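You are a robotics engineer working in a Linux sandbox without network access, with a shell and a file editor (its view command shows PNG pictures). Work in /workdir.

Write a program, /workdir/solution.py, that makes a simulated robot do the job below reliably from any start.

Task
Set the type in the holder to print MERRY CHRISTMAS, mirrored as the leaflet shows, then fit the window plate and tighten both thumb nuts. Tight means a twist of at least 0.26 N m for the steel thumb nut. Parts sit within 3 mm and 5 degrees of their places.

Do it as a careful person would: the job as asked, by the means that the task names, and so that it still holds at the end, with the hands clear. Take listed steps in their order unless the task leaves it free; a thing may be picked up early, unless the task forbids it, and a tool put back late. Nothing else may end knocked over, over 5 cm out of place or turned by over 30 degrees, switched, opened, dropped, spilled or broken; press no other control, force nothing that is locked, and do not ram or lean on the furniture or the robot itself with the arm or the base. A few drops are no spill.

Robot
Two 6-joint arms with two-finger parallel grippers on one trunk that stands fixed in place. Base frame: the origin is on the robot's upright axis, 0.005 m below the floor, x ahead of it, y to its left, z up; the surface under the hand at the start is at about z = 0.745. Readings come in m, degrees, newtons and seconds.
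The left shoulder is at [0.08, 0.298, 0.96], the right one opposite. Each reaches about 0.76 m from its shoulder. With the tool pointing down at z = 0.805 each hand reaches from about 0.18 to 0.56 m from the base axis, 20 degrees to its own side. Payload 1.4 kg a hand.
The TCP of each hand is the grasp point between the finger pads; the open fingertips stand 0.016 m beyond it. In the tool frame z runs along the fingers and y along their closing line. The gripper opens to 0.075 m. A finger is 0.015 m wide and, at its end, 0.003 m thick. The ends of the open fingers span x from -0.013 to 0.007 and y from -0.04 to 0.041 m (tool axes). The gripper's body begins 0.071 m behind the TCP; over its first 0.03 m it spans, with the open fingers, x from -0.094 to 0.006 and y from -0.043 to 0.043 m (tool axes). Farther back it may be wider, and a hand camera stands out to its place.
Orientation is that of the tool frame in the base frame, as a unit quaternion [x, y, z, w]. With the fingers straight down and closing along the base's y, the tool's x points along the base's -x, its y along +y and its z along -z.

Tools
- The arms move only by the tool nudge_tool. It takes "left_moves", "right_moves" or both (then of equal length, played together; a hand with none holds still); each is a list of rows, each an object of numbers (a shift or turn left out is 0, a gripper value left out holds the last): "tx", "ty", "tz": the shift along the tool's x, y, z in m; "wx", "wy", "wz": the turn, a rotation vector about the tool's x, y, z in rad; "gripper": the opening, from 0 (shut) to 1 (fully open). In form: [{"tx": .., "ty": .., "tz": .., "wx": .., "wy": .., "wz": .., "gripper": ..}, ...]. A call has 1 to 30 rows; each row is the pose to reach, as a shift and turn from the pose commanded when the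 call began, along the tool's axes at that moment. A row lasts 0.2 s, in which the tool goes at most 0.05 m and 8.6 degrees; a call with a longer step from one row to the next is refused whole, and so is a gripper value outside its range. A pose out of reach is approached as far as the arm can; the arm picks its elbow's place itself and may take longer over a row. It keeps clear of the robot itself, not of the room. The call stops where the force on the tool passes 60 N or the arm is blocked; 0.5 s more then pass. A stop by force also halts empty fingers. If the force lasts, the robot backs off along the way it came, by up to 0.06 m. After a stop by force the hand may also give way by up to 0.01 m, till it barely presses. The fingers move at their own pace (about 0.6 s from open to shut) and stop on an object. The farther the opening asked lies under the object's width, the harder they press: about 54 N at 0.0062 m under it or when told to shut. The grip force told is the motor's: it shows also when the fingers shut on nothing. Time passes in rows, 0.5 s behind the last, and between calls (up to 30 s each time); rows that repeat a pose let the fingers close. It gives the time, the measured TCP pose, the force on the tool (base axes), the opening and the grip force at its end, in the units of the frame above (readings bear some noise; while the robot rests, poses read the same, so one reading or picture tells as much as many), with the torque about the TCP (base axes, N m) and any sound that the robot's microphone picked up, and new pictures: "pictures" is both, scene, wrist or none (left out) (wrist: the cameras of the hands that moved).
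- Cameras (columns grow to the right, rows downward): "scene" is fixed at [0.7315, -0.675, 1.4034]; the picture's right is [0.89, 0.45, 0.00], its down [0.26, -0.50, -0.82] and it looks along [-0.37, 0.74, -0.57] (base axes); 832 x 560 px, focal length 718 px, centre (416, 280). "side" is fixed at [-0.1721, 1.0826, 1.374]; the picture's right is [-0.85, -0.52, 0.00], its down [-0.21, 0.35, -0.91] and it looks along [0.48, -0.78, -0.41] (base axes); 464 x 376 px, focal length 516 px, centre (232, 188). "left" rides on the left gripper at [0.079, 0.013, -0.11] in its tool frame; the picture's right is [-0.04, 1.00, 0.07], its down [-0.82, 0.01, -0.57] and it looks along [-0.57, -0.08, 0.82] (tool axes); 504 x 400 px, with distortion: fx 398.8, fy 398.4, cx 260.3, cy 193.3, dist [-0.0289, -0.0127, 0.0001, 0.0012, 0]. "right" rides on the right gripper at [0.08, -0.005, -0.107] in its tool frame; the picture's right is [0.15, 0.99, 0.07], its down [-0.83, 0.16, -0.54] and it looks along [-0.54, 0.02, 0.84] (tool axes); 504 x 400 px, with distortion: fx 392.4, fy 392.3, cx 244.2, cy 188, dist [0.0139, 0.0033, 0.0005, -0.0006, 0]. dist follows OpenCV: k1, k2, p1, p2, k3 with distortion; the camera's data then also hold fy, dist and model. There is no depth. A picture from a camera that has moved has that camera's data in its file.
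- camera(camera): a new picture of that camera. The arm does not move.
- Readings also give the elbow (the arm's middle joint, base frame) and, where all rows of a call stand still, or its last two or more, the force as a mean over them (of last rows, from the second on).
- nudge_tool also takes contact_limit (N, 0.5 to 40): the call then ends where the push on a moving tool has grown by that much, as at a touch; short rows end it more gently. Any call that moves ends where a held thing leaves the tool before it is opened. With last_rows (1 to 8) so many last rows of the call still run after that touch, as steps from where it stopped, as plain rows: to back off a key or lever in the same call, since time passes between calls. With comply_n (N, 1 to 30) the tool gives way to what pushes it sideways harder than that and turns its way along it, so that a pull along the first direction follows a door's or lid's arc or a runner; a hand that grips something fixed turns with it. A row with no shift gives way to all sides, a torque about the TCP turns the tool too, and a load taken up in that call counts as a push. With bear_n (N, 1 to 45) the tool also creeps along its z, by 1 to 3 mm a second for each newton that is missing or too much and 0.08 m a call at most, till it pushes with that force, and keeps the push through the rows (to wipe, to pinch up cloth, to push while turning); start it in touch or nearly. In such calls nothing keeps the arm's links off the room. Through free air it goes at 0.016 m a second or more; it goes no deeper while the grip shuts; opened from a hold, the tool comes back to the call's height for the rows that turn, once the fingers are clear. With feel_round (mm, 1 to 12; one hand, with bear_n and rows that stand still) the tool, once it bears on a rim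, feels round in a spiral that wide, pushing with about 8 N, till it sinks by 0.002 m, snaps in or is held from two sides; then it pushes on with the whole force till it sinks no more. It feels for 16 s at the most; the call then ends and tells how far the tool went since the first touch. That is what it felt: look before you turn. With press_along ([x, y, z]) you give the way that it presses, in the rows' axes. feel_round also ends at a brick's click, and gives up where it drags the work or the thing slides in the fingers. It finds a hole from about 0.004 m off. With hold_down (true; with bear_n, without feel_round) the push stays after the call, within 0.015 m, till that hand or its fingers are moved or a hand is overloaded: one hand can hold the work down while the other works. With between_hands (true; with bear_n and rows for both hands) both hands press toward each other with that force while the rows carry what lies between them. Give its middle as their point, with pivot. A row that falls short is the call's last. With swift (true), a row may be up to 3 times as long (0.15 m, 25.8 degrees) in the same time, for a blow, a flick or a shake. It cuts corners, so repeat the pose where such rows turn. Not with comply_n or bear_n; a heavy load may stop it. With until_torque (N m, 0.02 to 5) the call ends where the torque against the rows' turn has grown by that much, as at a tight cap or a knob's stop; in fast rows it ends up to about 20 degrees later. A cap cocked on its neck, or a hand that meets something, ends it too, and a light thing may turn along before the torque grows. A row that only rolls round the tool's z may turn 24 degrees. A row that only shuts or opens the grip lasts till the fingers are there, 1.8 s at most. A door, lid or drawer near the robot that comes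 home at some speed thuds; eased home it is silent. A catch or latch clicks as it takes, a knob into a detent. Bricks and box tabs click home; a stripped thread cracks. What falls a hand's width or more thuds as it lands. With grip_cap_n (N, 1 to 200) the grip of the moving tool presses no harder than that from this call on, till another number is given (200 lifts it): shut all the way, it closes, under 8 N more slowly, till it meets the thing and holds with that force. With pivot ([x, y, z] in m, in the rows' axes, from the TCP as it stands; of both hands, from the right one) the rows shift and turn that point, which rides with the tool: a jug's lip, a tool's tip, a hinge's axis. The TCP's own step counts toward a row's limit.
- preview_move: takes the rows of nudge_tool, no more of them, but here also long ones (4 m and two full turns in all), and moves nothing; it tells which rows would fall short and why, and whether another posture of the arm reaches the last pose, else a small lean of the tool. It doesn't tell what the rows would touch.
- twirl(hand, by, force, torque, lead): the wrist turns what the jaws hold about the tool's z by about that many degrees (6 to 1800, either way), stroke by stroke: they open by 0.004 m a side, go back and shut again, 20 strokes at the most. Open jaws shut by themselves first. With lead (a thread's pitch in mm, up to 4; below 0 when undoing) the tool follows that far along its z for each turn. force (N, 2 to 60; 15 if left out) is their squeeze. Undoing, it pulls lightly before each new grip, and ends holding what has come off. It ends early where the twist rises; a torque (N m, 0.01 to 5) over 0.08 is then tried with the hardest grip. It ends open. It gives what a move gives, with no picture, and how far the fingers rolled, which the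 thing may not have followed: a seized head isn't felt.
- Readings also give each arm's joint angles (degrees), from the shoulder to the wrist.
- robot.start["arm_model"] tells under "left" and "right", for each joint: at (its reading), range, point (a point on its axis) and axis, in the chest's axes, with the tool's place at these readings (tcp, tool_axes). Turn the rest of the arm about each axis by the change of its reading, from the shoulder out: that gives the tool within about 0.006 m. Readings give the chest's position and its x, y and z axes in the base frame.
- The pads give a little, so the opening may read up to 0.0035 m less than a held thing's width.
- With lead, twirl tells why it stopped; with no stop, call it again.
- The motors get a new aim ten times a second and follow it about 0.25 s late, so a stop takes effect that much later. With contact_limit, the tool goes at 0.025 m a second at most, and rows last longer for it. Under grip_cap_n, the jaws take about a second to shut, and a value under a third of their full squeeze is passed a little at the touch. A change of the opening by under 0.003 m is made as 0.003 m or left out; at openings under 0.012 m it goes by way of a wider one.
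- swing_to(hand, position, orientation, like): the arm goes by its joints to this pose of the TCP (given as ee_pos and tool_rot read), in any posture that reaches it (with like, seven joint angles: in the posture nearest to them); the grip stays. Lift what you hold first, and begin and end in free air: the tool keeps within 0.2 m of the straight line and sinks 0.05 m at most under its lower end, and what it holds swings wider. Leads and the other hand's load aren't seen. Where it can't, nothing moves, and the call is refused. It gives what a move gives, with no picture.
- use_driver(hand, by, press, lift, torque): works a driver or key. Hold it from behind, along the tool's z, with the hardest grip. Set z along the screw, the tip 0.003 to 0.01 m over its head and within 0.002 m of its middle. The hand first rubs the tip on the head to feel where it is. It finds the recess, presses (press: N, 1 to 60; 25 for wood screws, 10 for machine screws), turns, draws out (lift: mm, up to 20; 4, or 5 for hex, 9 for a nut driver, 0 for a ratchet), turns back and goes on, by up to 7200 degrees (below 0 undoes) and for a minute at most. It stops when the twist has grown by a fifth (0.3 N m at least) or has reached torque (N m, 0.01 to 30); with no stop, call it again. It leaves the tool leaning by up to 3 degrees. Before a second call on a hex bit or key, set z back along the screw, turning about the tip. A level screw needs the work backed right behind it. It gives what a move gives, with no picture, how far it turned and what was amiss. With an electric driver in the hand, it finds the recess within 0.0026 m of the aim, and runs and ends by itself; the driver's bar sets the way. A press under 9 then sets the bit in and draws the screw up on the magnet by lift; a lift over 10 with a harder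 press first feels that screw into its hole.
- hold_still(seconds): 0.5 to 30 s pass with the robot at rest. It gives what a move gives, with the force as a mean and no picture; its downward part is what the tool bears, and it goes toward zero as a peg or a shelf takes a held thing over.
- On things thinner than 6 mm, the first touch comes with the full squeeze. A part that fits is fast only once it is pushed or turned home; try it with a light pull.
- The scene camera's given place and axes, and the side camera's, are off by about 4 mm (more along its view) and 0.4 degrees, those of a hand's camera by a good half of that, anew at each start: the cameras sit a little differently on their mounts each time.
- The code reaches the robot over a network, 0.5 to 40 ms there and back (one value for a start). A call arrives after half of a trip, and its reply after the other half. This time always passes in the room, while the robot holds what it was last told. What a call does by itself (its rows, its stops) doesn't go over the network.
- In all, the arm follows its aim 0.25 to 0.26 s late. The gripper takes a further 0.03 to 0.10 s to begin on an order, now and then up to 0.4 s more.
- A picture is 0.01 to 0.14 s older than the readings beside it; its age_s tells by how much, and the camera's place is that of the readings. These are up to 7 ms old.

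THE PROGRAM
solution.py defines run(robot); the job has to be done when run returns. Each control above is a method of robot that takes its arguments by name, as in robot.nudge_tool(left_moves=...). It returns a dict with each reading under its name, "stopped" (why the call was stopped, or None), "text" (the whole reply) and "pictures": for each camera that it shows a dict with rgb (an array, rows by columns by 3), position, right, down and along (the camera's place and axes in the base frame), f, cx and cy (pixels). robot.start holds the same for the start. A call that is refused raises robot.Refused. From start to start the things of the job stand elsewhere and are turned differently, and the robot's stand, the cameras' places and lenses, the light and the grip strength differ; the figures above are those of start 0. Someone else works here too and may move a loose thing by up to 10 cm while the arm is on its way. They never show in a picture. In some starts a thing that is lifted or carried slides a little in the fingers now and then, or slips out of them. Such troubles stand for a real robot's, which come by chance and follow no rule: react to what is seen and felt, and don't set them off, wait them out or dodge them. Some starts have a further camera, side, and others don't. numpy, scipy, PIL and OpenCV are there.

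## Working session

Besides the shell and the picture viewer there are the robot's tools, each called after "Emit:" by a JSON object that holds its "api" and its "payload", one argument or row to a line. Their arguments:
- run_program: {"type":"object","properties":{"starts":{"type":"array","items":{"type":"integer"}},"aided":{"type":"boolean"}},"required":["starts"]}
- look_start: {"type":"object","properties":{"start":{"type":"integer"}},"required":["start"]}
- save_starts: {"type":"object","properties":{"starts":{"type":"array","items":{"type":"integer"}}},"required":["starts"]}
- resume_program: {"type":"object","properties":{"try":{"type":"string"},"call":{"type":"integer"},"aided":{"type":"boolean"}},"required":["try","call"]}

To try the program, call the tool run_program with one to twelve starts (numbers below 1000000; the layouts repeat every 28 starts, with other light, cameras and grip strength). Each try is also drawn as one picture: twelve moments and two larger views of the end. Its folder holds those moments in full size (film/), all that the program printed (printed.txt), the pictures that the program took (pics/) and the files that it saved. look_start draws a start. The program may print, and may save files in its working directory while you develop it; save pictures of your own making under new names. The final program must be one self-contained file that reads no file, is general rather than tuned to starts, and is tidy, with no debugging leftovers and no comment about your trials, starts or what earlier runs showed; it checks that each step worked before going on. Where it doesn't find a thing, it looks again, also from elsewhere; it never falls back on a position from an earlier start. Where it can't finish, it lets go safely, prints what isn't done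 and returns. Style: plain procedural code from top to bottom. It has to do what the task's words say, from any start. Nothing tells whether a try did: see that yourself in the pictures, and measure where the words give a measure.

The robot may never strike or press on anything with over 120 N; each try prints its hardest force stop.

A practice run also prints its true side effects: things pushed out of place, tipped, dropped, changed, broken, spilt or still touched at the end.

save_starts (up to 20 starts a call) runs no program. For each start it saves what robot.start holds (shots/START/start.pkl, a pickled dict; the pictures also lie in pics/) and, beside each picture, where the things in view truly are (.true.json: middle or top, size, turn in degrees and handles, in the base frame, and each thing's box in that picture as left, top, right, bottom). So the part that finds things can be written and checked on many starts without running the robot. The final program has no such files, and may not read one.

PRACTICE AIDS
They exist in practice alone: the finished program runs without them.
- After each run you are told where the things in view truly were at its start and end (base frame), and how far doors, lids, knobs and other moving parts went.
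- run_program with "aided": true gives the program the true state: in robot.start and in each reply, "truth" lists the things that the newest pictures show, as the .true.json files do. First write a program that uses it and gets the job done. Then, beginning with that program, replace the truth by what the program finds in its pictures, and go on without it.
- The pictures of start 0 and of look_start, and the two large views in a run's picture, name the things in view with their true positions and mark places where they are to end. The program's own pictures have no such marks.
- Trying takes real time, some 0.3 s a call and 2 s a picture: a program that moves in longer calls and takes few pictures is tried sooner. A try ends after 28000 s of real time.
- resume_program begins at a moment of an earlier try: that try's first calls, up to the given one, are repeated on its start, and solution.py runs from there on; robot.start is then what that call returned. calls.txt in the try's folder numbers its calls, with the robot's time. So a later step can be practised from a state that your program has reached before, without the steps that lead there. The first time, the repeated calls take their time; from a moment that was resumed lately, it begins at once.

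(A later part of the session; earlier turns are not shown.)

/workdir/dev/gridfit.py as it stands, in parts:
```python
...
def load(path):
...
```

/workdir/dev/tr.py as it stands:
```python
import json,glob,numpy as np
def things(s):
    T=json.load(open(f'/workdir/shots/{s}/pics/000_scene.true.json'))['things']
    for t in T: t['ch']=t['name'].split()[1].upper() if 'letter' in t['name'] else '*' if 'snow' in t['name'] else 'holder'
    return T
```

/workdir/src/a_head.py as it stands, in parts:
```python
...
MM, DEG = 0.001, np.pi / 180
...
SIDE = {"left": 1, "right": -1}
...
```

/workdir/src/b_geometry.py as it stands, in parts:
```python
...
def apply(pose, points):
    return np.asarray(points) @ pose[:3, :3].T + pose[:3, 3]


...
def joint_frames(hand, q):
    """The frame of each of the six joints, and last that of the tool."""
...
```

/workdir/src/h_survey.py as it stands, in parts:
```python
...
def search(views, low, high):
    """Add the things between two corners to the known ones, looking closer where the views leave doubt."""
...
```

```bash
cd /workdir && cat src/l_type.py src/m_plate.py
```

```text
# ---------------------------------------------------------------- setting the type

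def slot_seat(slot):
    """A slot's pose in the holder."""
    row, k = slot
    return shift(*np.array([(len(ROWS[row]) // 2 - k) * 17.5, POCKET_Y[row], -POCKET_DEPTH]) * world["unit"])


def set_blocks():
    return {thing["slot"]: thing for thing in seated_things() if thing["kind"] == "block"}


def off_slot(block):
    """How far along its row a set block is from its place."""
    return (block["seat"] - slot_seat(block["slot"]))[0, 3]


def packed(slot, side):
    """How far from its place a slot's block is when the row is pushed together toward one side (1 or -1)."""
    row, k = slot
    before = k if side > 0 else len(ROWS[row]) - 1 - k
    return side * (POCKET_ENDS[row] - (before + 0.5) * BLOCK_WIDTH) * world["unit"] - slot_seat(slot)[0, 3]


def free_stretch(slot):
    """How far from its place, to either side, a slot's block has room."""
    (row, k), limits = slot, []
    for side in (-1, 1):
        neighbour = set_blocks().get((row, k - side))
        at_end = not 0 <= k - side < len(ROWS[row])
        limits.append(off_slot(neighbour) + side * 0.5 * world["unit"] if neighbour else
                      packed(slot, side) if at_end else side * 0.012)
    return limits


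def open_slots():
    """The slots that may be filled next: each row grows from both ends, so that its play is left for the last block."""
    slots = []
    for row, text in enumerate(ROWS):
        empty = [k for k in range(len(text)) if (row, k) not in set_blocks()]
        slots += [(row, k) for k in sorted(set(empty[:1] + empty[-1:])) if k != len(text) // 2 or len(empty) == 1]
    return slots


def inspect_type():
    """Look how each set block sits. One that does not stand in its pocket counts as loose again."""
    view, holder = see_holder(), world["holder"]
    shifts = square_shifts(0.008, 0.0008) @ holder["pose"][:3, :3].T
    for slot, block in set_blocks().items():
        face = dict(block["shape"], edges=top_edges(block))
        pose = shift(*shifts[merits([view], face, block["pose"], shifts).argmax()]) @ block["pose"]
        pose = fit([view], face, pose, (0.003, 0.003, 0.0001, 0.002, 0.002, 0.1), (2, 1.5), axes=holder["pose"][:3, :3])[0]
        block.update(pose=pose, seat=inv(holder["pose"]) @ pose, merit=merit([view], face, pose))
        if block["merit"] < 0.42 or abs((block["seat"] - slot_seat(slot))[1, 3]) > 0.0022:
            dbg("UNSEATED", slot, block["merit"], (block["seat"] - slot_seat(slot))[:3, 3] / MM)
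            del block["seat"]
            if block["merit"] < 0.42:
                find_again(block)
    dbg("  type", *["%s %.1f %.1f %.0f %.2f;" % (b["sign"], off_slot(b) / MM, (b["seat"] - slot_seat(s))[1, 3] / MM, wrap(heading(b["seat"]), np.pi) / DEG, b["merit"]) for s, b in sorted(set_blocks().items())])


def shift_block(block, along):
    """Slide a set block in its pocket to so far from its place, and square it."""
    holder = world["holder"]
    way = spin(2, np.pi * (block["seat"][0, 0] < 0))
    change = inv(block["seat"]) @ slot_seat(block["slot"]) @ shift(along) @ way
    plan = plan_move(block, setting_grips(block), block["pose"][None], ignored=[holder] + seated_things())
    dbg("SHIFT", block["slot"], off_slot(block) / MM, along / MM)
    if plan:
        hand = plan["hand"]
        work_with(hand)
        if close_on(block, plan):
            goal = block["pose"] @ change @ inv(arms[hand]["hold"])
            steer(hand, goal, (0.0005, 0.0015, 2 * DEG, 1 * DEG), tries=3, touching=True)
            let_go(hand, 0.008)
    inspect_type()


def plan_setting(block, slot):
    holder, ways = world["holder"], spin(2, np.array([0, np.pi] if block["sign"] in "HI*" else [0]))
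    if block["pose"][2, 2] > 0.99:
        return plan_move(block, setting_grips(block), holder["pose"] @ slot_seat(slot) @ ways, ignored=seated_things())


def insert(hand, slot, bias):
    """Dip the held block's near edge into the pocket, draw it to the wall and its neighbour, and stand it down.

    bias: how far to aim off, along and across the row. Tells whether it went in; if not, it is lifted out again."""
    arm, holder, unit, seat = arms[hand], world["holder"], world["unit"], slot_seat(slot)
    block, outward, (low, high) = arm["held"], np.sign(seat[0, 3]), free_stretch(slot)
    way = spin(2, np.pi * (arm["hold"][0, 0] * SIDE[hand] > 0))
    room = min((high - low) / 2, 0.0045)
    entry = (high - room if outward > 0 else low + room) + bias[0]
    final = packed(slot, outward) + 0.0005 * outward if outward else entry

    def at(along, across, up, tilt=9 * DEG):
        leaning = shift(0, -12.5 * unit) @ spin(0, tilt) @ shift(0, 12.5 * unit)
        return seat @ shift(along, across * MM + bias[1], (up + POCKET_DEPTH) * unit) @ leaning @ way

    def go(place, sideways, height, **options):
        line_up(hand, place, (sideways * MM, height * MM, 1.5 * DEG, 0.7 * DEG), **options)

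    def see_pocket():
        block["pose"] = held_pose(hand)
        confirm(look(hand), holder, 0.003)
        return (inv(seat) @ over_holder(hand))[:3, 3]

    if norm(offset(over_holder(hand), seat)[:3]) > 0.06:
        carry(hand, holder["pose"] @ at(entry, 2.5, 34))
    view = see_held(hand)
    if not (view and confirm(view, holder)):
        return False
    go(at(entry, 2.5, 26), room / MM / 4, 1.5, tries=4)
    if sinks(hand, at(entry, 2.5, 17)) and sinks(hand, at(entry, 2.5, 4)):
        see_pocket()
        go(at(entry, 2.5, 3), 1.2, 2, tries=2, touching=True)
        go(at(entry, 2.5, -2.2), 1.5, 0.9, tries=2, touching=True)
        dbg("  dipped", offset(inv(seat) @ over_holder(hand), way) / np.repeat((MM, DEG), 3))
        go(at(final, -1.3, -2.5), 0.8, 1.2, tries=2, touching=True)
        go(at(final, -1.3, -6.5), 0.5, 1, tries=1, touching=True)
        dbg("  down", offset(inv(seat) @ over_holder(hand), way) / np.repeat((MM, DEG), 3))
        glide(hand, tool_for(hand, at(final, 0, -8, 0)), 0.004)
        along, across, up = see_pocket()
        dbg("  SEATED", slot, offset(inv(seat) @ over_holder(hand), way) / np.repeat((MM, DEG), 3))
        if up < 0.003 and arm["held"]:
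            block.update(slot=slot, seat=seat @ shift(along) @ way)
            relocate(holder, holder["pose"])
            let_go(hand, 0.008)
            return True
    rise_to(hand, 32 * unit)
    return False


def set_aside(hand):
    """Put down what the hand holds, on a free spot. Tells whether it is then seen there."""
    thing = arms[hand]["held"]
    if not thing:
        return False
    goals, costs = plate_stages(thing) if thing["kind"] == "plate" else spot_poses(thing, held_pose(hand))
    costs = costs + strain(hand, goals @ inv(arms[hand]["hold"]))
    return put_down(hand, goals[costs.argmin()])


def set_block(block, slot, plan):
    """Take a block to its slot. If it does not go in, it is put aside."""
    hand = plan["hand"]
    if take(block, plan):
        for bias in np.array([(0, 0), (0, -1), (1.2, 1.2), (-1.2, -2)]) * MM:
            if not arms[hand]["held"] or insert(hand, slot, bias):
                break
    lost = "seat" not in block and not set_aside(hand)
    inspect_type()
    if lost:
        find_again(block)
    mark("set")


def make_gap(slot):
    """If a slot's neighbours leave it too little room, push one of them aside. Tells whether it did."""
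    (row, k), (low, high) = slot, free_stretch(slot)
    gains = [(side * (packed(block["slot"], side) - off_slot(block)), side, block) for side in (-1, 1)
             for block in [set_blocks().get((row, k - side))] if block]
    gain, side, block = max(gains, key=lambda one: one[0], default=(0, 0, None))
    if high - low < 0.0032 and gain > 0.0009:
        shift_block(block, packed(block["slot"], side) + side * 0.0005)
        return True
    return False


def true_up_type():
    """Even out the rows till every block is well within 3 mm and 5 degrees of its place."""
    for _ in range(8):
        errors = {slot: max(abs(off_slot(block)) / 0.0021, abs(wrap(heading(block["seat"]), np.pi)) / (3.5 * DEG))
                  for slot, block in set_blocks().items()}
        if open_slots() or max(errors.values()) < 1:
            return
        block = set_blocks()[max(errors, key=errors.get)]
        shift_block(block, 0.0006 * np.sign(off_slot(block)))


def set_type():
    """Fill both rows."""
    searches = 0
    for _ in range(90):
        if not open_slots():
            true_up_type()
        slots = open_slots()
        if not slots:
            return
        bring_holder_near()
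        blocks = loose_things(["block"])
        pairs = [(block, (row, k)) for row, k in slots for block in blocks if block["sign"] == ROWS[row][k]]
        plans = [(plan_setting(block, slot), block, slot) for block, slot in pairs]
        plan, block, slot = min((one for one in plans if one[0]), key=lambda one: one[0]["cost"], default=[None] * 3)
        if plan:
            if not make_gap(slot):
                set_block(block, slot, plan)
        elif not make_ready([block for block, _ in pairs] + [block for block in blocks if not block["sign"]]):
            searches += 1
            if searches > 3:
                break
            find_all_again()
    raise Unfinished("not every block could be found and set")


# ---------------------------------------------------------------- fitting the plate

def edge_grip(plate, x, y, closing, pitch, width):
    """A grip on two upright edges of the plate, with the fingers' ends down to its lower face."""
    unit, height = world["unit"], 0.004 * np.cos(pitch) + 0.006 * abs(np.sin(pitch))
    return plate["pose"] @ grip_pose((x * unit, y * unit, height - 0.0005), closing, pitch), width * unit, abs(pitch)


def tab_grips(plate):
    """Grips across a tab, with the camera beyond its end."""
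    return [edge_grip(plate, end * STUD_X, 0, (0, -end, 0), pitch * DEG, 34) for pitch in (10, 0, 20, 30) for end in (1, -1)]


def window_grips(plate):
    """Grips with a finger in a window: on the middle bar, or on a corner."""
    grips = [edge_grip(plate, 0, 0, (0, side, 0), pitch * DEG, 20.6) for side in (1, -1) for pitch in range(-30, 41, 10)]
    for (y, window), end, side, pitch in itertools.product(((-24.4, 81.5), (24.4, 64)), (1, -1), (1, -1), range(16, 57, 4)):
        grips.append(edge_grip(plate, end * (window + 97.5) / 2, y, (side, 0, 0), pitch * DEG, 97.5 - window))
    return grips


def plate_room(plate, pose):
    """The clearance of the plate, and of fingers at its tabs, at a pose."""
    points = apply(pose, level_grid((-150, -50), (151, 51), 2, 20.0).reshape(-1, 3) * world["unit"])
    return clearance(points, [plate]) if in_work_area(points).all() and points[:, 0].min() > 0.22 else -1


def plate_stages(plate):
    """Free, level places for the plate, and their costs: low where a hand can take it by a tab to the holder."""
    spots = level_grid((0.3, -0.45), (0.61, 0.451), 0, 0.03).reshape(-1, 3)
    spots[:, 2] = floor_at(spots)
    poses = (shift(*spots.T)[:, None] @ spin(2, heading(world["mat"]) + np.arange(0, 360, 15) * DEG)).reshape(-1, 4, 4)
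    core, rim = (off_mat((CORNERS * size * world["unit"]) @ np.swapaxes(poses[:, :3, :3], 1, 2) + poses[:, None, :3, 3])
                 for size in ((60, 25, 0), (140, 50, 0)))
    poses = poses[(core.max(1) < 0) | (rim.min(1) > 0) & (core.min(1) > 0.025)]
    costs, seat = np.full(len(poses), np.inf), world["holder"]["pose"]
    for hand in HANDS:
        for extra, grips in ((0, tab_grips(plate)[:2]), (5, window_grips(plate)[3:12:8])):
            for own in (inv(plate["pose"]) @ pose for pose, _, _ in grips):
                if extra or np.isfinite(strain(hand, seat @ own)):
                    costs = np.minimum(costs, extra + 3 * strain(hand, poses @ own))
    good = [k for k in np.flatnonzero(np.isfinite(costs)) if plate_room(plate, poses[k]) > 0.008]
    return poses[good], costs[good]


def lower_plate(hand):
    """Lower the held plate over the type: the held end first, then the other. Tells whether both holes found their studs."""
    holder, unit = world["holder"], world["unit"]
    end = np.sign(inv(arms[hand]["hold"])[0, 3])
    near, far = stud_place(end, 0), stud_place(-end, 0)

    def at(x, y, up, tilt, yaw=0.0):
        return shift(*near + [x * MM, y * MM, up * unit]) @ spin(2, yaw * DEG) @ spin(1, end * tilt * DEG) @ shift(*-near)

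    carry(hand, holder["pose"] @ at(0, 0, 38, 5))
    view = see_held(hand)
    if not (view and confirm(view, holder)):
        return False
    for x, y in ((0, 0), (-1.4, 0), (1.4, 0), (0, 1.3), (0, -1.3), (-2.8, 0), (2.8, 0), *itertools.product((-1.5, 1.5), repeat=2)):
        line_up(hand, at(x, y, 24, 5), (0.0005, 0.0015, 0.6 * DEG, 0.2 * DEG), near)
        view = see_held(hand)
        if not (view and confirm(view, holder, 0.003)):
            return False
        line_up(hand, at(x, y, 21.5, 5), (0.0004, 0.001, 0.6 * DEG, 0.2 * DEG), near)
        if sinks(hand, at(x, y, 14, 5), near):
            x, y, _ = (apply(over_holder(hand), near) - near) / MM
            for yaw, along in ((0, 0), (0.35, 0), (-0.35, 0), (0, 1), (0, -1), (0.7, 0), (-0.7, 0)):
                line_up(hand, at(x + along, y, 14, 3, yaw), (0.0006, 0.002, 0.6 * DEG, 0.12 * DEG), near, tries=3, touching=True)
                if sinks(hand, at(x + along, y, 13, 0, yaw), far):
                    glide(hand, tool_for(hand, at(x + along, y, 0, 0, yaw)), 0.003)
                    dbg("  PLATE DOWN", offset(over_holder(hand), np.eye(4)) / np.repeat((MM, DEG), 3))
                    let_go(hand)
                    return True
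                glide(hand, tool_for(hand, at(x, y, 14, 5)), 0.003)
        rise_to(hand, 25 * unit, near)
    return False


def inspect_plate():
    """Look whether the plate lies flat on the holder, over the type and the studs."""
    holder, plate = world["holder"], world["plate"]
    plate["seat"] = np.eye(4)
    view = see_holder()
    spread = (0.003, 0.003, 0.01, 0.05, 0.05, 0.02)
    trials = []
    for up, tilt in ((0, 0), (20, 0), (10, 4.5), (10, -4.5)):
        plate["pose"] = holder["pose"] @ shift(0, 0, up * MM) @ spin(1, tilt * DEG)
        trials.append(refit(view, plate, spread, 0.006))
    score, plate["pose"] = max(trials, key=lambda trial: trial[0])
    miss = offset(inv(holder["pose"]) @ plate["pose"], np.eye(4))
    dbg("  PLATE", score, miss / np.repeat((MM, DEG), 3))
    if score < 0.4 or np.any(np.abs(miss) > (0.003, 0.003, 0.003, 5 * DEG, 1.5 * DEG, 1.5 * DEG)):
        del plate["seat"]
        if score < 0.4:
            find_again(plate)


def fit_plate():
    """Bring the plate within easy reach and the right way round, and lay it over the type."""
    holder, plate = world["holder"], world["plate"]
    for _ in range(12):
        set_type()
        if "seat" in plate:
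            return
        ignored = [holder] + seated_things()
        plan = plan_move(plate, tab_grips(plate), holder["pose"][None], ignored=ignored)
        if plan:
            hand = plan["hand"]
            if take(plate, plan) and lower_plate(hand):
                inspect_plate()
            elif not set_aside(hand):
                find_again(plate)
            inspect_type()
            mark("plate")
        elif not make_ready([plate]):
            find_again(plate)
    raise Unfinished("the plate did not go on")
```

```bash
cd /workdir && cat src/n_nuts.py dev/e6.py dev/build.py dev/ed.py dev/g.sh; cat dev/e9.py; ls dev
```

```text
# ---------------------------------------------------------------- the thumb nuts

def upright_grips(nut):
    return [(grip_pose(nut["pose"][:3, 3] + [0, 0, 0.0065], spin(2, yaw * DEG)[:3, 1], 0), 2 * NUT_RADIUS * world["unit"], 0)
            for yaw in range(0, 360, 15)]


def nut_of(hand):
    """The nut on the stud at a hand's side, or None."""
    return next((thing for thing in seated_things() if thing.get("stud") == hand), None)


def on_stud(hand, height):
    """The point so many units above the holder on the axis of the stud at a hand's side."""
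    return apply(world["holder"]["pose"], stud_place(-SIDE[hand], height))


def upright(tips, yaw):
    """Tool poses straight down with the fingers' ends round given points."""
    return shift(*np.transpose(tips)) @ spin(2, yaw) @ spin(1, np.pi) @ shift(*-TIP)


def yaw_of(hand):
    return heading(tool(hand) @ spin(1, np.pi))


def stroke_ends(hand, tips):
    """The yaws at which the longest clockwise stroke round a point begins and ends."""
    yaws = np.arange(170, -171, -2) * DEG
    yaws = yaws[readings_for(hand, upright(tips, yaws))[1] > 7 * DEG]
    if len(yaws) < 45:
        raise Unfinished("a stud is out of reach")
    return yaws[0], yaws[-1]


def roll_to(hand, tips, yaw):
    """Turn the upright hand about its own axis while the fingers' ends go to a point."""
    start, first = apply(tool(hand), TIP), yaw_of(hand)
    shares = ramp(abs(yaw - first) / (7 * DEG))
    path = upright(start + np.minimum(4 * shares, 1)[:, None] * (tips - start), first + shares * (yaw - first))
    follow(hand, readings_for(hand, path)[0])


def start_nut(hand):
    """Set the held nut on the stud and turn it till the thread holds it. Tells whether it does."""
    holder, nut, arm, unit = world["holder"], arms[hand]["held"], arms[hand], world["unit"]
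    first, last = stroke_ends(hand, on_stud(hand, STUD_HEIGHT))

    def at(x, y, up):
        turned = heading(inv(holder["pose"]) @ upright(np.zeros(3), first) @ arm["hold"])
        return shift(*stud_place(-SIDE[hand], STUD_HEIGHT + up) + [x * MM, y * MM, 0]) @ spin(2, turned)

    for x, y in ((0, 0), (0, 0), (1.5, 0), (-1.5, 0), (0, 1.5), (0, -1.5)):
        carry(hand, holder["pose"] @ at(x, y, 14))
        view = see_held(hand)
        if not (view and confirm(view, holder)):
            return False
        line_up(hand, at(x, y, 2.5), (0.0005, 0.0012, 1 * DEG, 3 * DEG))
        sinks(hand, at(x, y, -3))
        roll_to(hand, apply(tool(hand), TIP) - [0, 0, 0.003], last)
        low = tool(hand)
        glide(hand, above(low, 0.008), 0.002)
        view = see_held(hand)
        if view and confirm(view, holder):
            dbg("  PULLED", (over_holder(hand) - at(0, 0, 0))[:3, 3] / MM, offset(tool(hand), low)[2] / MM)
            if over_holder(hand)[2, 3] < STUD_HEIGHT * unit + 0.003:
                glide(hand, low, 0.002)
                nut.update(stud=hand, seat=at(0, 0, -2))
                arm["held"] = None
                grip(hand, arm["width"] + 0.012)
                return True
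    return False


def see_nut(hand):
    """Look at the nut on the hand's stud. Gives its height above the plate, or None if it is not there."""
    holder, nut, view = world["holder"], nut_of(hand), look(hand)
    confirm(view, holder)
    heights = np.arange(0, 0.019, 0.0002)
    seat = shift(*stud_place(-SIDE[hand], PLATE_THICKNESS) - [0, 0, 0.002])
    shifts = (square_shifts(0.0005, 0.0005)[:, None] + heights[:, None] * UP).reshape(-1, 3)
    scores = merits([view], nut["shape"], holder["pose"] @ seat, shifts)
    height = shifts[scores.argmax(), 2]
    dbg("  NUT", scores.max(), height / MM - 2)
    nut["seat"] = above(seat, height)
    return height - 0.002 if scores.max() > 0.3 else None


def grasp_nut(hand, yaw, force):
    """Grip the nut on the hand's stud, with the fingers' ends just above the plate. Tells whether it is there."""
    roll_to(hand, on_stud(hand, PLATE_THICKNESS + 3), yaw)
    height = see_nut(hand)
    steer(hand, upright(on_stud(hand, PLATE_THICKNESS + 3), yaw), (0.0012, 0.0015, 2 * DEG, 4 * DEG), tries=2, touching=True)
    return abs(grip(hand, 0, force) - 2 * NUT_RADIUS * world["unit"]) < 0.003


def run_nut_down(hand):
    """Turn the nut with a light grip till it is on the plate and the pads slip on it."""
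    arm, home = arms[hand], on_stud(hand, PLATE_THICKNESS + 3)
    first, last = stroke_ends(hand, home)
    for _ in range(45):
        if not grasp_nut(hand, first, 6):
            break
        roll_to(hand, np.r_[home[:2], apply(tool(hand), TIP)[2] - 0.002], last)
        lag = yaw_of(hand) - last
        dbg("  stroke", lag / DEG, (arm["aim"] - arm["q"]) / DEG, (apply(tool(hand), TIP) - home) / MM)
        grip(hand, arm["width"] + 0.012)
        mark("stroke")
        if lag > 1 * DEG and nut_of(hand)["seat"][2, 3] < 0.007:
            return True
    return False


def screw_on_nuts():
    """Put a nut on each stud and run it down."""
    holder = world["holder"]
    for _ in range(14):
        hands, nuts = [hand for hand in HANDS if not nut_of(hand)], loose_things(["nut"])
        if not hands:
            return
        yaws = spin(2, np.arange(0, 360, 30) * DEG)
        plans = [(plan_move(nut, upright_grips(nut), shift(*on_stud(hand, STUD_HEIGHT)) @ yaws, hands=[hand], ignored=[holder]), nut)
                 for hand in hands for nut in nuts if nut["pose"][2, 2] > 0.995]
        plan, nut = min((one for one in plans if one[0]), key=lambda one: one[0]["cost"], default=(None, None))
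        if plan:
            hand = plan["hand"]
            if take(nut, plan) and start_nut(hand):
                mark("started")
                run_nut_down(hand)
                let_go(hand, 0.004)
                mark("down")
            elif not set_aside(hand):
                find_again(nut)
        elif not make_ready(nuts):
            find_all_again()
    raise Unfinished("the thumb nuts did not go on")


def press(hand, force, twist=0.0):
    """Have the motors press the fingers' ends down and twist them clockwise. Gives the twist that they then bear."""
    arm = arms[hand]
    torque = jacobian(hand, arm["q"], TIP).T @ (0, 0, -force, 0, 0, -twist)
    middle, friction = dead_band(hand, arm["q"])
    aim = arm["q"] + middle + torque / STIFFNESS + friction * np.tanh(torque / 0.2)
    command(hand, [(arm["aim"] + aim) / 2, aim, aim])
    return STIFFNESS[5] * (arm["q"][5] - aim[5] - FRICTION[5])


def reach_nut(hand, yaw):
    """Bring the open fingers round the nut on the hand's stud."""
    travel(hand, upright(on_stud(hand, 45), yaw), FULL_OPENING)
    confirm(look(hand), world["holder"])
    glide(hand, upright(on_stud(hand, PLATE_THICKNESS + 3), yaw), width=2 * NUT_RADIUS * world["unit"] + GAPE)


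def tighten(hand):
    """Twist the nut tight while the other hand keeps the holder still. Gives the twist reached."""
    other, reached = OTHER[hand], 0.0
    grasp_nut(other, 0, 25)
    press(other, 7)
    anchor = apply(tool(other), TIP)
    for _ in range(6):
        if reached > TIGHT or not grasp_nut(hand, 40 * DEG, 200):
            break
        while reached < TIGHT and yaw_of(hand) > -40 * DEG and norm(apply(tool(other), TIP) - anchor) < 0.015:
            reached = max(reached, press(hand, 5, 1.15 * TIGHT))
            dbg("  twist", reached, yaw_of(hand) / DEG, (arms[hand]["aim"] - arms[hand]["q"]) / DEG, (apply(tool(other), TIP) - anchor) / MM, (apply(tool(hand), TIP) - on_stud(hand, 7)) / MM)
        press(hand, 0)
        grip(hand, arms[hand]["width"] + GAPE)
    press(other, 0)
    grip(other, arms[other]["width"] + GAPE)
    mark("tightened")
    return reached


def tighten_nuts():
    for hand in HANDS:
        reach_nut(hand, 0)
    twists = [tighten(hand) for hand in HANDS]
    for hand in HANDS:
        let_go(hand, 0.004)
    if min(twists) < 0.3:
        raise Unfinished("the thumb nuts could not be tightened")


def run(robot):
    wake(robot)
    for h in HANDS: calibrate(h);mark('cal')
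    survey();mark('survey')
    print(''.join(t['sign'] or '?' for t in things_of('block')),len(things_of('nut')),round(world['plate']['merit'],2))
    bring_holder_near();mark('near')
    set_type();mark('type');print('type')
    fit_plate();print('plate')
    screw_on_nuts();print('nuts');mark('nuts')
    tighten_nuts();print('tight')
    for h in HANDS: work_with(h)
    mark('end')
"""build.py [final] [extra.py] [state=RUN:CALL ...]"""
import sys,glob,re,pickle,base64,zlib
s=''.join(open(f).read() for f in sorted(glob.glob('/workdir/src/*.py')))
if 'final' in sys.argv:
    s=re.sub(r'^ *(dbg|mark)\(.*\n','',s,flags=re.M).rstrip()+'\n'
else:
    S={}
    for a in sys.argv[1:]:
        if a.startswith('state='):
            r,c=a[6:].split(':');S[a[6:]]=base64.b64encode(zlib.compress(pickle.load(open(f'/workdir/runs/{r}/log.pkl','rb'))[2][int(c)]))
        else: s+=open(a).read()
    if S: s+=f'''
def restore(robot):
    import pickle,base64,zlib
    S={{k:pickle.loads(zlib.decompress(base64.b64decode(v))) for k,v in {S!r}.items()}}
    r=robot.hold_still(seconds=0.5)
    k=min(S,key=lambda k:sum(norm(forward(h,S[k][0][h]['q'])[:3,3]-r[h+'_ee_pos']) for h in HANDS))
    a,w=S[k];arms.update(a);world.update(w);world['robot']=robot;take_readings(r);return k
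'''
    s+=open('/workdir/dev/logwrap.py').read()
compile(s,'solution.py','exec');open('/workdir/solution.py','w').write(s);print(len(s.splitlines()),'lines')
import glob,re
def path(k): return glob.glob(f'/workdir/src/{k}_*.py')[0]
def sub(k,*pairs):
    s=open(path(k)).read()
    for a,b in zip(pairs[::2],pairs[1::2]):
        assert a in s,(k,a);s=s.replace(a,b)
    open(path(k),'w').write(s)
def fn(name,text):
    """replace the function name by text"""
    for p in glob.glob('/workdir/src/*.py'):
        s=open(p).read();m=re.search(r'^def %s\(.*?\n\n\n'%name,s,flags=re.M|re.S)
        if m: open(p,'w').write(s[:m.start()]+(text.strip('\n')+'\n\n\n' if text else '')+s[m.end():]);return
    raise KeyError(name)
#!/bin/bash
# g.sh run from to pattern [width]
awk -v a=$2 -v b=$3 '{if(match($0,/^\[[0-9]+\]/))n=substr($0,2,RLENGTH-2)+0; if(n>=a&&n<=b)print}' /workdir/runs/$1/dbg.txt | grep -E "$4" | sed -E 's/np.float64//g;s/array//g;s/([1-9][0-9]*\.[0-9])[0-9]+/\1/g;s/([0-9]{3})\.[0-9]*/\1/g;s/(0\.[0-9]{2})[0-9]+/\1/g;s/\[ +/[/g;s/ +\]/]/g' | tr -s ' ' | cut -c1-${5:-160}
def run(robot):
    import pickle
    wake(robot);rng=np.random.default_rng(1);D=[];R=robot._r
    for h in HANDS:
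        work_with(h);travel(h,tool_pose((0.42,0.3*SIDE[h],0.9),0,0.2));n=0
        while n<450:
            p=shift(rng.uniform(.14,.42),SIDE[h]*rng.uniform(-.25,.35),rng.uniform(.76,1.05))@spin(2,rng.uniform(-3,3))@spin(0,rng.normal(0,.25))@spin(1,np.pi-rng.uniform(-30,55)*DEG)
            q,room=readings_for(h,p)
            if room<0.02 or abs(q[0])>1.6: continue
            n+=1;Q=np.linspace(arms[h]['aim'],q,21)[1:];back=inv(arms[h]['command'])
            rows=[dict(zip(("tx","ty","tz","wx","wy","wz"),offset(back@P,np.eye(4)).tolist())) for P in forward(h,Q)]
            try: t=R.preview_move(**{h+'_moves':rows})['text']
            except R.Refused as e: t='REFUSED '+str(e)
            D.append((h,Q,t))
    pickle.dump(D,open('prev.pkl','wb'))
G0.pkl
G18.pkl
G2.pkl
G21.pkl
G24.pkl
G7.pkl
O0.pkl
O15.pkl
O2.pkl
O21.pkl
O24.pkl
O5.pkl
P0.pkl
P18.pkl
P2.pkl
P21.pkl
P24.pkl
P7.pkl
build.py
e1.py
e2.py
e3.py
e4.py
e5.py
e6.py
e7.py
e8.py
e9.py
ed.py
f1.py
f2.py
f3.py
f4.py
f5.py
f6.py
f7.py
f8.py
f9.py
fr.py
g.sh
g1.py
g10.py
g11.py
g12.py
g13.py
g14.py
g15.py
g16.py
g2.py
g3.py
g4.py
g5.py
g6.py
g7.py
g8.py
g9.py
glyphs.pkl
gridfit.py
h1.py
h2.py
h3.py
h4.py
jt.py
kin.py
lib.py
logwrap.py
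m1.py
mock.py
mont.py
names.py
pics.py
plot.py
show.sh
t1.py
t2.py
t3.py
t4.py
t5.py
t6.py
t7.py
t8.py
t9.py
tr.py
```

```bash
cd /workdir && cat dev/logwrap.py dev/lib.py; cat dev/mock.py; python - <<'E'
import pickle,re,collections
D=pickle.load(open('runs/022_start4/prev.pkl','rb'))
c=collections.Counter(re.sub(r'[-\d.]+','#',t)[:260] for h,Q,t in D)
for k,v in c.most_common(10): print(v,k)
for h,Q,t in D:
    if 'body' in t: print(t[:900]);break
E
```

```text
# ---- development logging
import pickle as _pk, time as _tm, traceback as _tb, builtins as _bi
_LOG=[];_TXT=[];_STATE={}
def dbg(*a):
    with np.printoptions(precision=2,suppress=True,linewidth=200):
        _TXT.append('[%d] '%len(_LOG)+' '.join('%.3g'%x if isinstance(x,(float,np.floating)) else str(x) for x in a))
class _Rec:
    def __init__(s,r): s._r=r;s.start=r.start;s.Refused=r.Refused
    def __getattr__(s,n):
        def f(**k):
            try: r=getattr(s._r,n)(**k)
            except s._r.Refused as e:
                _LOG.append((n,k,str(e)));dbg('REFUSED',n,e);raise
            _LOG.append((n,k,_pack(r)))
            if r.get('stopped'): dbg('STOPPED',r['stopped'])
            odd={a:b for a,b in r.items() if not a.startswith(('left_','right_','chest','left joints allow','right joints allow')) and a not in('stopped','text','pictures','clock','taken','truth')}
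            if odd: dbg('SAID',n,odd)
            return r
        return f
def _pack(r):
    d={a:b for a,b in r.items() if a not in('text','pictures')}
    d['pictures']={k:dict(c,rgb=cv2.imencode('.png',c['rgb'])[1]) for k,c in r.get('pictures',{}).items()}
    return d
def mark(name):
    _STATE[len(_LOG)]=_pk.dumps((arms,{k:v for k,v in world.items() if k not in('robot','views')}));dbg('MARK',name)
_run=run
def run(robot):
    t=_tm.time();c=_tm.process_time()
    try: _run(_Rec(robot))
    except Exception: dbg(_tb.format_exc());_bi.print(_tb.format_exc()[-300:])
    _bi.print('real %.0f cpu %.0f'%(_tm.time()-t,_tm.process_time()-c))
    _pk.dump((_pack(robot.start),_LOG,_STATE),open('log.pkl','wb'));open('dbg.txt','w').write('\n'.join(_TXT)+'\n')
import os;os.environ['OMP_NUM_THREADS']=os.environ['OPENBLAS_NUM_THREADS']='1'
import glob,sys,pickle,time
for _f in sorted(glob.glob('/workdir/src/*.py')): exec(compile(open(_f).read(),_f,'exec'))
from plot import panel,grid
from tr import things
np.set_printoptions(precision=2,suppress=True,linewidth=170)
def oldviews(s):
    import gridfit
    M,log=gridfit.load(f'/workdir/runs/007_start{s}/log.pkl');P=pickle.load(open(f'/workdir/dev/P{s}.pkl','rb'));V=[]
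    for i,(t,R) in P.items():
        v=view_of(log[i]['pictures'][log[i]['h']],pose_of(t,R));v['hand']=log[i]['h'];v['log']=log[i];V.append(v)
    return V
def draw(view,items,zoom=2,centre=None,half=None,gain=1.3):
    im=view['rgb'];o=np.zeros(2)
    if centre is not None:
        c=project(view,np.array(centre,float)).round();o=c-half;im=cv2.getRectSubPix(im.astype(np.uint8),(2*half+1,2*half+1),tuple(map(float,c)))
    im=cv2.convertScaleAbs(cv2.resize(im,None,fx=zoom,fy=zoom,interpolation=cv2.INTER_CUBIC).clip(0,255),alpha=gain)[...,::-1].copy()
    for k,(sh,pose,*cov) in enumerate(items):
        e=in_sight(view,sh,pose,*cov)
        for p in (project(view,apply(pose,e[:,:3]))-o+.5)*zoom-.5: cv2.circle(im,tuple((p*16).round().astype(int).tolist()),14,[(0,255,0),(255,0,255),(0,255,255),(255,255,0)][k%4],-1,cv2.LINE_AA,4)
    return im
class Log:
    """replay of a run's log"""
    def __init__(s,run):
        if not os.path.isdir(f'/workdir/runs/{run}'): run=os.path.basename(sorted(glob.glob(f'/workdir/runs/*_start{run}'))[-1])
        s.run=run;s.start,s.calls,s.state=pickle.load(open(f'/workdir/runs/{run}/log.pkl','rb'))
    def pic(s,i):
        (h,p),=s.calls[i][2]['pictures'].items();return h,dict(p,rgb=cv2.imdecode(p['rgb'],1))
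    def restore(s,i):
        a,w=pickle.loads(s.state[i]);arms.update(a);world.update(w)
def dbg(*a): print(*['%.3g'%x if isinstance(x,(float,np.floating)) else x for x in a])
def mark(*a): pass
class Stub:
    def __init__(s,L): s.L=L;s.start=dict(L.start,pictures={k:dict(p,rgb=cv2.imdecode(p['rgb'],1)) for k,p in L.start['pictures'].items()})
    def swing_to(s,**k): return s.start
    hold_still=nudge_tool=swing_to
    def camera(s,camera): return {'pictures':dict([s.L.pic(s.i)])}
def views(L,lo=0,hi=10**9):
    R=world['robot']=Stub(L)
    for i,(n,k,r) in enumerate(L.calls[:hi]):
        if i<lo-12 or isinstance(r,str): continue
        if 'left_ee_pos' in r: take_readings(r)
        if n=='camera' and i>=lo and k['camera'] in HANDS: R.i=i;yield dict(look(k['camera']),i=i)
def truth(s):
    """true things in the calibrated frame (start state)"""
    T=things(s);H=T[0];u=H['size'][0]/260;Z=world['holder']['pose']@inv(shift(*H['centre'][:2],H['foot_top_z'][0]+19.5*u)@spin(2,H['yaw']*DEG))
    for t in T: t['pose']=Z@shift(*t['centre'][:2],t['foot_top_z'][0])@spin(2,t['yaw']*DEG);t['mid']=apply(Z,t['centre'])
    return T[1:]
"""logic test without the simulator: perfect arm, perfect vision"""
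from lib import *
import traceback
def mock(run,c):
    L=Log(run);c=c or [k for k in sorted(L.state) if 'plate' in pickle.loads(L.state[k])[1]][0];L.restore(c);G=globals()
    world['robot']=R=Stub(L);R.i=[i for i,x in enumerate(L.calls) if x[0]=='camera'][0]
    for h in HANDS: arms[h]['held']=None
    world.setdefault('reserved',[])
    if not things_of('battens'): world['things'].append(thing_of('battens',world['plate']['pose']))
    for t in world['things']: t['shape']=thing_of(t['kind'],None,t.get('sign'))['shape']
    return L
import lib
G=vars(lib);N={'rows':0,'calls':0}
def _command(hand,rows,width=None,**o):
    a=arms[hand];N['rows']+=len(rows);N['calls']+=1;assert np.isfinite(rows).all()
    a['aim']=np.array(rows[-1])
    if not N.get('stuck'): a['q']=a['links']=a['aim']-dead_band(hand,a['aim'])[0]
    if width is not None: a['width']=width or N['w']
_close=close_on
def _close_on(t,p,f=25): N['w']=p['width'];return _close(t,p,f)
_press=press
def _pressed(h,f,t=0.):
    N['stuck']=1;r=_press(h,f,t);N['stuck']=0;return r
def _merits(v,s,p,sh,c=()): return 0.6-norm(sh,axis=1)
def _find_again(t):
    if t['kind']=='block' and not t['sign']:
        left=list(''.join(ROWS))
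        for b in things_of('block'):
            if b['sign'] in left: left.remove(b['sign'])
        t.update(thing_of('block',t['pose'],left[0]))
    else: print('FIND AGAIN',t['kind'])
V={}
def _look(h):
    if h not in V: V[h]=dict(look('left'),hand=h)
    N['calls']+=1;return dict(V[h],pose=tool(h)@arms[h]['camera'])
def _dbg(*a):
    if a[0][0]!=' ' and '-q' not in sys.argv: dbg(*a)
G.update(command=_command,close_on=_close_on,press=_pressed,merits=_merits,fit=lambda v,s,p,*a,**k:(p,np.eye(6)),find_again=_find_again,look=_look,dbg=_dbg,
  fit_holder=lambda v,s,g,c=():(.7,g,None),find_all_again=lambda:print('FIND ALL'))
for run in [a for a in sys.argv[1:] if a[0]!='-']:
    mock(run,None);t=time.process_time();N.update(rows=0,calls=0)
    print('==',run,''.join(t['sign'] or '?' for t in things_of('block')),len(things_of('nut')))
    for f in (bring_holder_near,set_type,fit_plate,screw_on_nuts,tighten_nuts):
        try: f();print(f.__name__,'ok cpu %.0f'%(time.process_time()-t),N['calls'],N['rows'])
        except Exception: print(traceback.format_exc()[-900:]);break
756 every row is in reach
16 left hand would fall short: row # (row #: the arm would meet the robot's body; short by # m and # degrees; no clear posture reaches the last pose from here; it does with the tool turned by [#, #, #] degrees about the base axes)
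13 left hand would fall short: row #, #, # (row #: the arm would meet the robot's body; short by # m and # degrees; no clear posture reaches the last pose from here)
12 right hand would fall short: row # (row #: the arm would meet the robot's body; short by # m and # degrees; no clear posture reaches the last pose from here; it does with the tool turned by [#, #, #] degrees about the base axes)
12 right hand would fall short: row #, #, #, # (row #: the arm would meet the robot's body; short by # m and # degrees; no clear posture reaches the last pose from here)
10 left hand would fall short: row #, # (row #: the arm would meet the robot's body; short by # m and # degrees; no clear posture reaches the last pose from here)
10 left hand would fall short: row #, # (row #: the arm would meet the robot's body; short by # m and # degrees; no clear posture reaches the last pose from here; it does with the tool turned by [#, #, #] degrees about the base axes)
8 right hand would fall short: row #, #, #, #, # (row #: the arm would meet the robot's body; short by # m and # degrees; no clear posture reaches the last pose from here)
7 left hand would fall short: row #, #, #, # (row #: the arm would meet the robot's body; short by # m and # degrees; no clear posture reaches the last pose from here)
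7 right hand would fall short: row #, # (row #: the arm would meet the robot's body; short by # m and # degrees; no clear posture reaches the last pose from here; it does with the tool turned by [#, #, #] degrees about the base axes)
left hand would fall short: row 19, 20 (row 19: the arm would meet the robot's body; short by 0.007 m and 1.0 degrees; no clear posture reaches the last pose from here)
```

```bash
cd /workdir/dev && cat > b1.py <<'E'
from lib import *
import re
D=pickle.load(open('../runs/022_start4/prev.pkl','rb'))
import collections
print(collections.Counter(m for h,Q,t in D for m in re.findall(r'row \d+: ([^;]*);',t)))
X=[];Y=[];H=[];QQ=[]
for h,Q,t in D:
    m=re.search(r'fall short: row ([\d, ]+)',t)
    bad=[int(x) for x in m.group(1).replace(',',' ').split()] if m else []
    if m and 'body' not in t: continue
    if bad:
        for k,y in ((bad[0]-2,0),(bad[0]-1,1),(bad[-1]-1,1)): X.append(np.array(joint_frames(h,Q[k])));Y.append(y);H.append(SIDE[h]);QQ.append(Q[k])
    else: X.append(np.array(joint_frames(h,Q[-1])));Y.append(0);H.append(SIDE[h]);QQ.append(Q[-1])
X=np.array(X);Y=np.array(Y);H=np.array(H);QQ=np.array(QQ)
pickle.dump((X,Y,H,QQ),open('body.pkl','wb'))
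# boundary samples
idx=[i for i in range(1,len(Y)) if Y[i]==1 and Y[i-1]==0]
for i in idx[::4]:
    T=X[i,-1];m=[1,H[i],1]
    print(H[i],(QQ[i]/DEG).round(),'tcp',T[:3,3]*m,'cam',apply(T,(.085,0,-.12))*m,'wr',X[i,4,:3,3]*m,'w3',X[i,3,:3,3]*m,'elb',X[i,2,:3,3]*m)
E
python b1.py
```

```text
Counter({"the arm would meet the robot's body": 144})
1 [-69.  33.   2. -56.  -4.  10.] tcp [ 0.2  -0.12  0.85] cam [ 0.15 -0.01  0.93] wr [ 0.21 -0.1   1.02] w3 [ 0.2  -0.07  1.09] elb [0.12 0.15 1.18]
1 [-11.  -4.  73. -90. -27.  15.] tcp [0.22 0.18 0.8 ] cam [0.11 0.24 0.88] wr [0.23 0.27 0.95] w3 [0.2  0.27 1.02] elb [0.06 0.3  1.22]
1 [-48.  14.  47. -42.  20.  88.] tcp [0.19 0.18 0.8 ] cam [0.12 0.08 0.88] wr [0.22 0.13 0.96] w3 [0.23 0.11 1.03] elb [0.12 0.24 1.22]
1 [-17.   2.  62. -61.  -3. -35.] tcp [0.2  0.27 0.79] cam [0.16 0.35 0.91] wr [0.24 0.25 0.96] w3 [0.24 0.25 1.03] elb [0.09 0.29 1.22]
1 [-62.   3.  44. -50.   5. -65.] tcp [0.22 0.11 0.85] cam [0.26 0.18 0.97] wr [0.18 0.08 1.01] w3 [0.17 0.08 1.08] elb [0.08 0.27 1.22]
1 [-53. -23.  74. -89.   4.  -2.] tcp [0.21 0.13 0.83] cam [0.12 0.23 0.88] wr [0.16 0.17 0.99] w3 [0.13 0.21 1.05] elb [0.01 0.37 1.2 ]
1 [-75.  15.  25. -61.  16. 112.] tcp [ 0.18 -0.1   0.88] cam [ 0.07 -0.13  0.98] wr [ 0.15 -0.03  1.04] w3 [ 0.14 -0.    1.1 ] elb [0.08 0.21 1.22]
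1 [-66.  68. -40. -17.  25.  45.] tcp [ 0.27 -0.08  0.77] cam [ 0.16 -0.08  0.86] wr [ 0.26 -0.15  0.92] w3 [ 0.26 -0.17  0.99] elb [0.17 0.06 1.06]
1 [-72.   1.  56. -85.  23.  46.] tcp [0.19 0.03 0.83] cam [0.06 0.09 0.88] wr [0.14 0.07 0.99] w3 [0.13 0.1  1.05] elb [0.07 0.28 1.22]
1 [-27.  28.  45. -54. -22.  46.] tcp [0.17 0.14 0.78] cam [0.16 0.14 0.93] wr [0.28 0.19 0.91] w3 [0.3  0.18 0.98] elb [0.19 0.24 1.19]
1 [-54.  16.  48. -98.  15.  16.] tcp [0.29 0.03 0.8 ] cam [0.17 0.1  0.85] wr [0.23 0.06 0.96] w3 [0.21 0.09 1.02] elb [0.11 0.23 1.21]
1 [ 16. -49.  55. -21. -21.  51.] tcp [0.18 0.24 0.95] cam [0.1  0.2  1.07] wr [0.15 0.32 1.1 ] w3 [0.13 0.32 1.17] elb [-0.11  0.25  1.13]
1 [ -63.   36.   26. -109.   -3.   24.] tcp [ 0.26 -0.15  0.79] cam [ 0.17 -0.04  0.82] wr [ 0.24 -0.05  0.93] w3 [ 0.22 -0.01  0.98] elb [0.14 0.14 1.17]
1 [ 25. -22.  55. -23.   4.  82.] tcp [0.17 0.32 0.88] cam [0.22 0.24 1.  ] wr [0.19 0.36 1.05] w3 [0.2  0.37 1.12] elb [-0.01  0.27  1.2 ]
1 [-62.  43.  10. -71. -31.  -3.] tcp [ 0.19 -0.11  0.78] cam [0.19 0.02 0.84] wr [ 0.26 -0.07  0.93] w3 [ 0.25 -0.05  1.  ] elb [0.15 0.13 1.15]
1 [-44.  -5.  51. -53. -21. -66.] tcp [0.2  0.13 0.84] cam [0.25 0.25 0.92] wr [0.22 0.15 1.01] w3 [0.21 0.15 1.09] elb [0.06 0.3  1.22]
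1 [ -64.   14.   39. -101.  -34.  -44.] tcp [ 0.19 -0.11  0.87] cam [0.25 0.02 0.88] wr [0.2 0.  1. ] w3 [0.18 0.05 1.05] elb [0.1  0.22 1.22]
1 [-70.  40.  -9. -33.   7. 105.] tcp [ 0.19 -0.14  0.85] cam [ 0.11 -0.18  0.96] wr [ 0.21 -0.11  1.02] w3 [ 0.21 -0.1   1.09] elb [0.12 0.12 1.16]
1 [-63. -24.  55. -19.  11. -65.] tcp [0.16 0.25 0.91] cam [0.21 0.28 1.04] wr [0.12 0.18 1.05] w3 [0.13 0.16 1.13] elb [0.02 0.38 1.2 ]
1 [-65.  49. -12. -35. -11.  30.] tcp [ 0.18 -0.09  0.8 ] cam [ 0.13 -0.03  0.93] wr [ 0.25 -0.11  0.96] w3 [ 0.25 -0.11  1.03] elb [0.15 0.1  1.13]
-1 [ 76.  42.   4. -81. -12. -83.] tcp [ 0.19 -0.23  0.82] cam [ 0.07 -0.19  0.89] wr [ 0.17 -0.14  0.96] w3 [ 0.16 -0.1   1.02] elb [0.11 0.11 1.16]
-1 [ 45. -20.  66. -34. -45. -89.] tcp [0.19 0.29 0.86] cam [0.09 0.19 0.88] wr [0.15 0.21 1.  ] w3 [0.16 0.2  1.07] elb [0.01 0.35 1.21]
-1 [-35.  -3.  67. -69.  14.  23.] tcp [0.2  0.37 0.79] cam [0.09 0.37 0.89] wr [0.2  0.4  0.96] w3 [0.2  0.4  1.03] elb [0.06 0.3  1.22]
-1 [ 68.  17.  30. -59.   3.  72.] tcp [ 0.22 -0.    0.83] cam [0.28 0.07 0.94] wr [0.18 0.   1.  ] w3 [0.18 0.02 1.07] elb [0.1  0.21 1.21]
-1 [ 12.  -8.  55. -49. -18. -21.] tcp [0.22 0.3  0.84] cam [0.13 0.26 0.95] wr [0.25 0.26 1.01] w3 [0.25 0.26 1.08] elb [0.05 0.3  1.22]
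-1 [ 40. -17.  69. -55. -31. -54.] tcp [0.2  0.26 0.82] cam [0.08 0.2  0.89] wr [0.17 0.21 0.98] w3 [0.17 0.21 1.06] elb [0.02 0.34 1.21]
-1 [-23.  24.  48. -42.  13. -72.] tcp [0.22 0.28 0.8 ] cam [0.28 0.25 0.93] wr [0.27 0.39 0.92] w3 [0.3  0.4  0.99] elb [0.18 0.35 1.2 ]
-1 [  61.   29.   39. -107.   16.    5.] tcp [ 0.22 -0.08  0.78] cam [0.19 0.06 0.81] wr [0.23 0.   0.93] w3 [0.2  0.04 0.99] elb [0.13 0.17 1.19]
-1 [ 36.   2.  60. -70.  29.  83.] tcp [0.22 0.13 0.8 ] cam [0.28 0.25 0.86] wr [0.23 0.18 0.96] w3 [0.22 0.18 1.03] elb [0.08 0.28 1.22]
-1 [-27. -29.  59. -23.  23. -87.] tcp [0.2  0.25 0.91] cam [0.23 0.23 1.05] wr [0.17 0.36 1.05] w3 [0.18 0.36 1.12] elb [-0.03  0.25  1.19]
-1 [ 59.  16.  38. -67.  13.  64.] tcp [0.23 0.02 0.81] cam [0.28 0.12 0.89] wr [0.22 0.04 0.98] w3 [0.21 0.05 1.05] elb [0.11 0.22 1.21]
-1 [ 73.  22.  38. -26. -52. -86.] tcp [0.21 0.16 0.85] cam [0.07 0.12 0.86] wr [0.13 0.06 0.96] w3 [0.14 0.02 1.02] elb [0.09 0.19 1.21]
-1 [ 20.  23.  44. -43.   4. -43.] tcp [0.18 0.21 0.8 ] cam [0.16 0.17 0.94] wr [0.29 0.22 0.93] w3 [0.32 0.21 1.  ] elb [0.17 0.26 1.2 ]
-1 [  56.   -6.   52.  -37.  -28. -107.] tcp [0.2  0.17 0.85] cam [0.11 0.07 0.91] wr [0.17 0.14 1.02] w3 [0.18 0.13 1.09] elb [0.05 0.31 1.22]
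-1 [ 65.  29.  28. -73.  -7.  55.] tcp [ 0.27 -0.01  0.79] cam [0.29 0.08 0.9 ] wr [ 0.21 -0.02  0.95] w3 [ 0.2  -0.    1.02] elb [0.12 0.17 1.19]
-1 [ 71.  49.  -9. -59.   1.  50.] tcp [ 0.25 -0.16  0.79] cam [ 0.29 -0.05  0.88] wr [ 0.21 -0.14  0.96] w3 [ 0.2  -0.12  1.03] elb [0.13 0.09 1.13]
```

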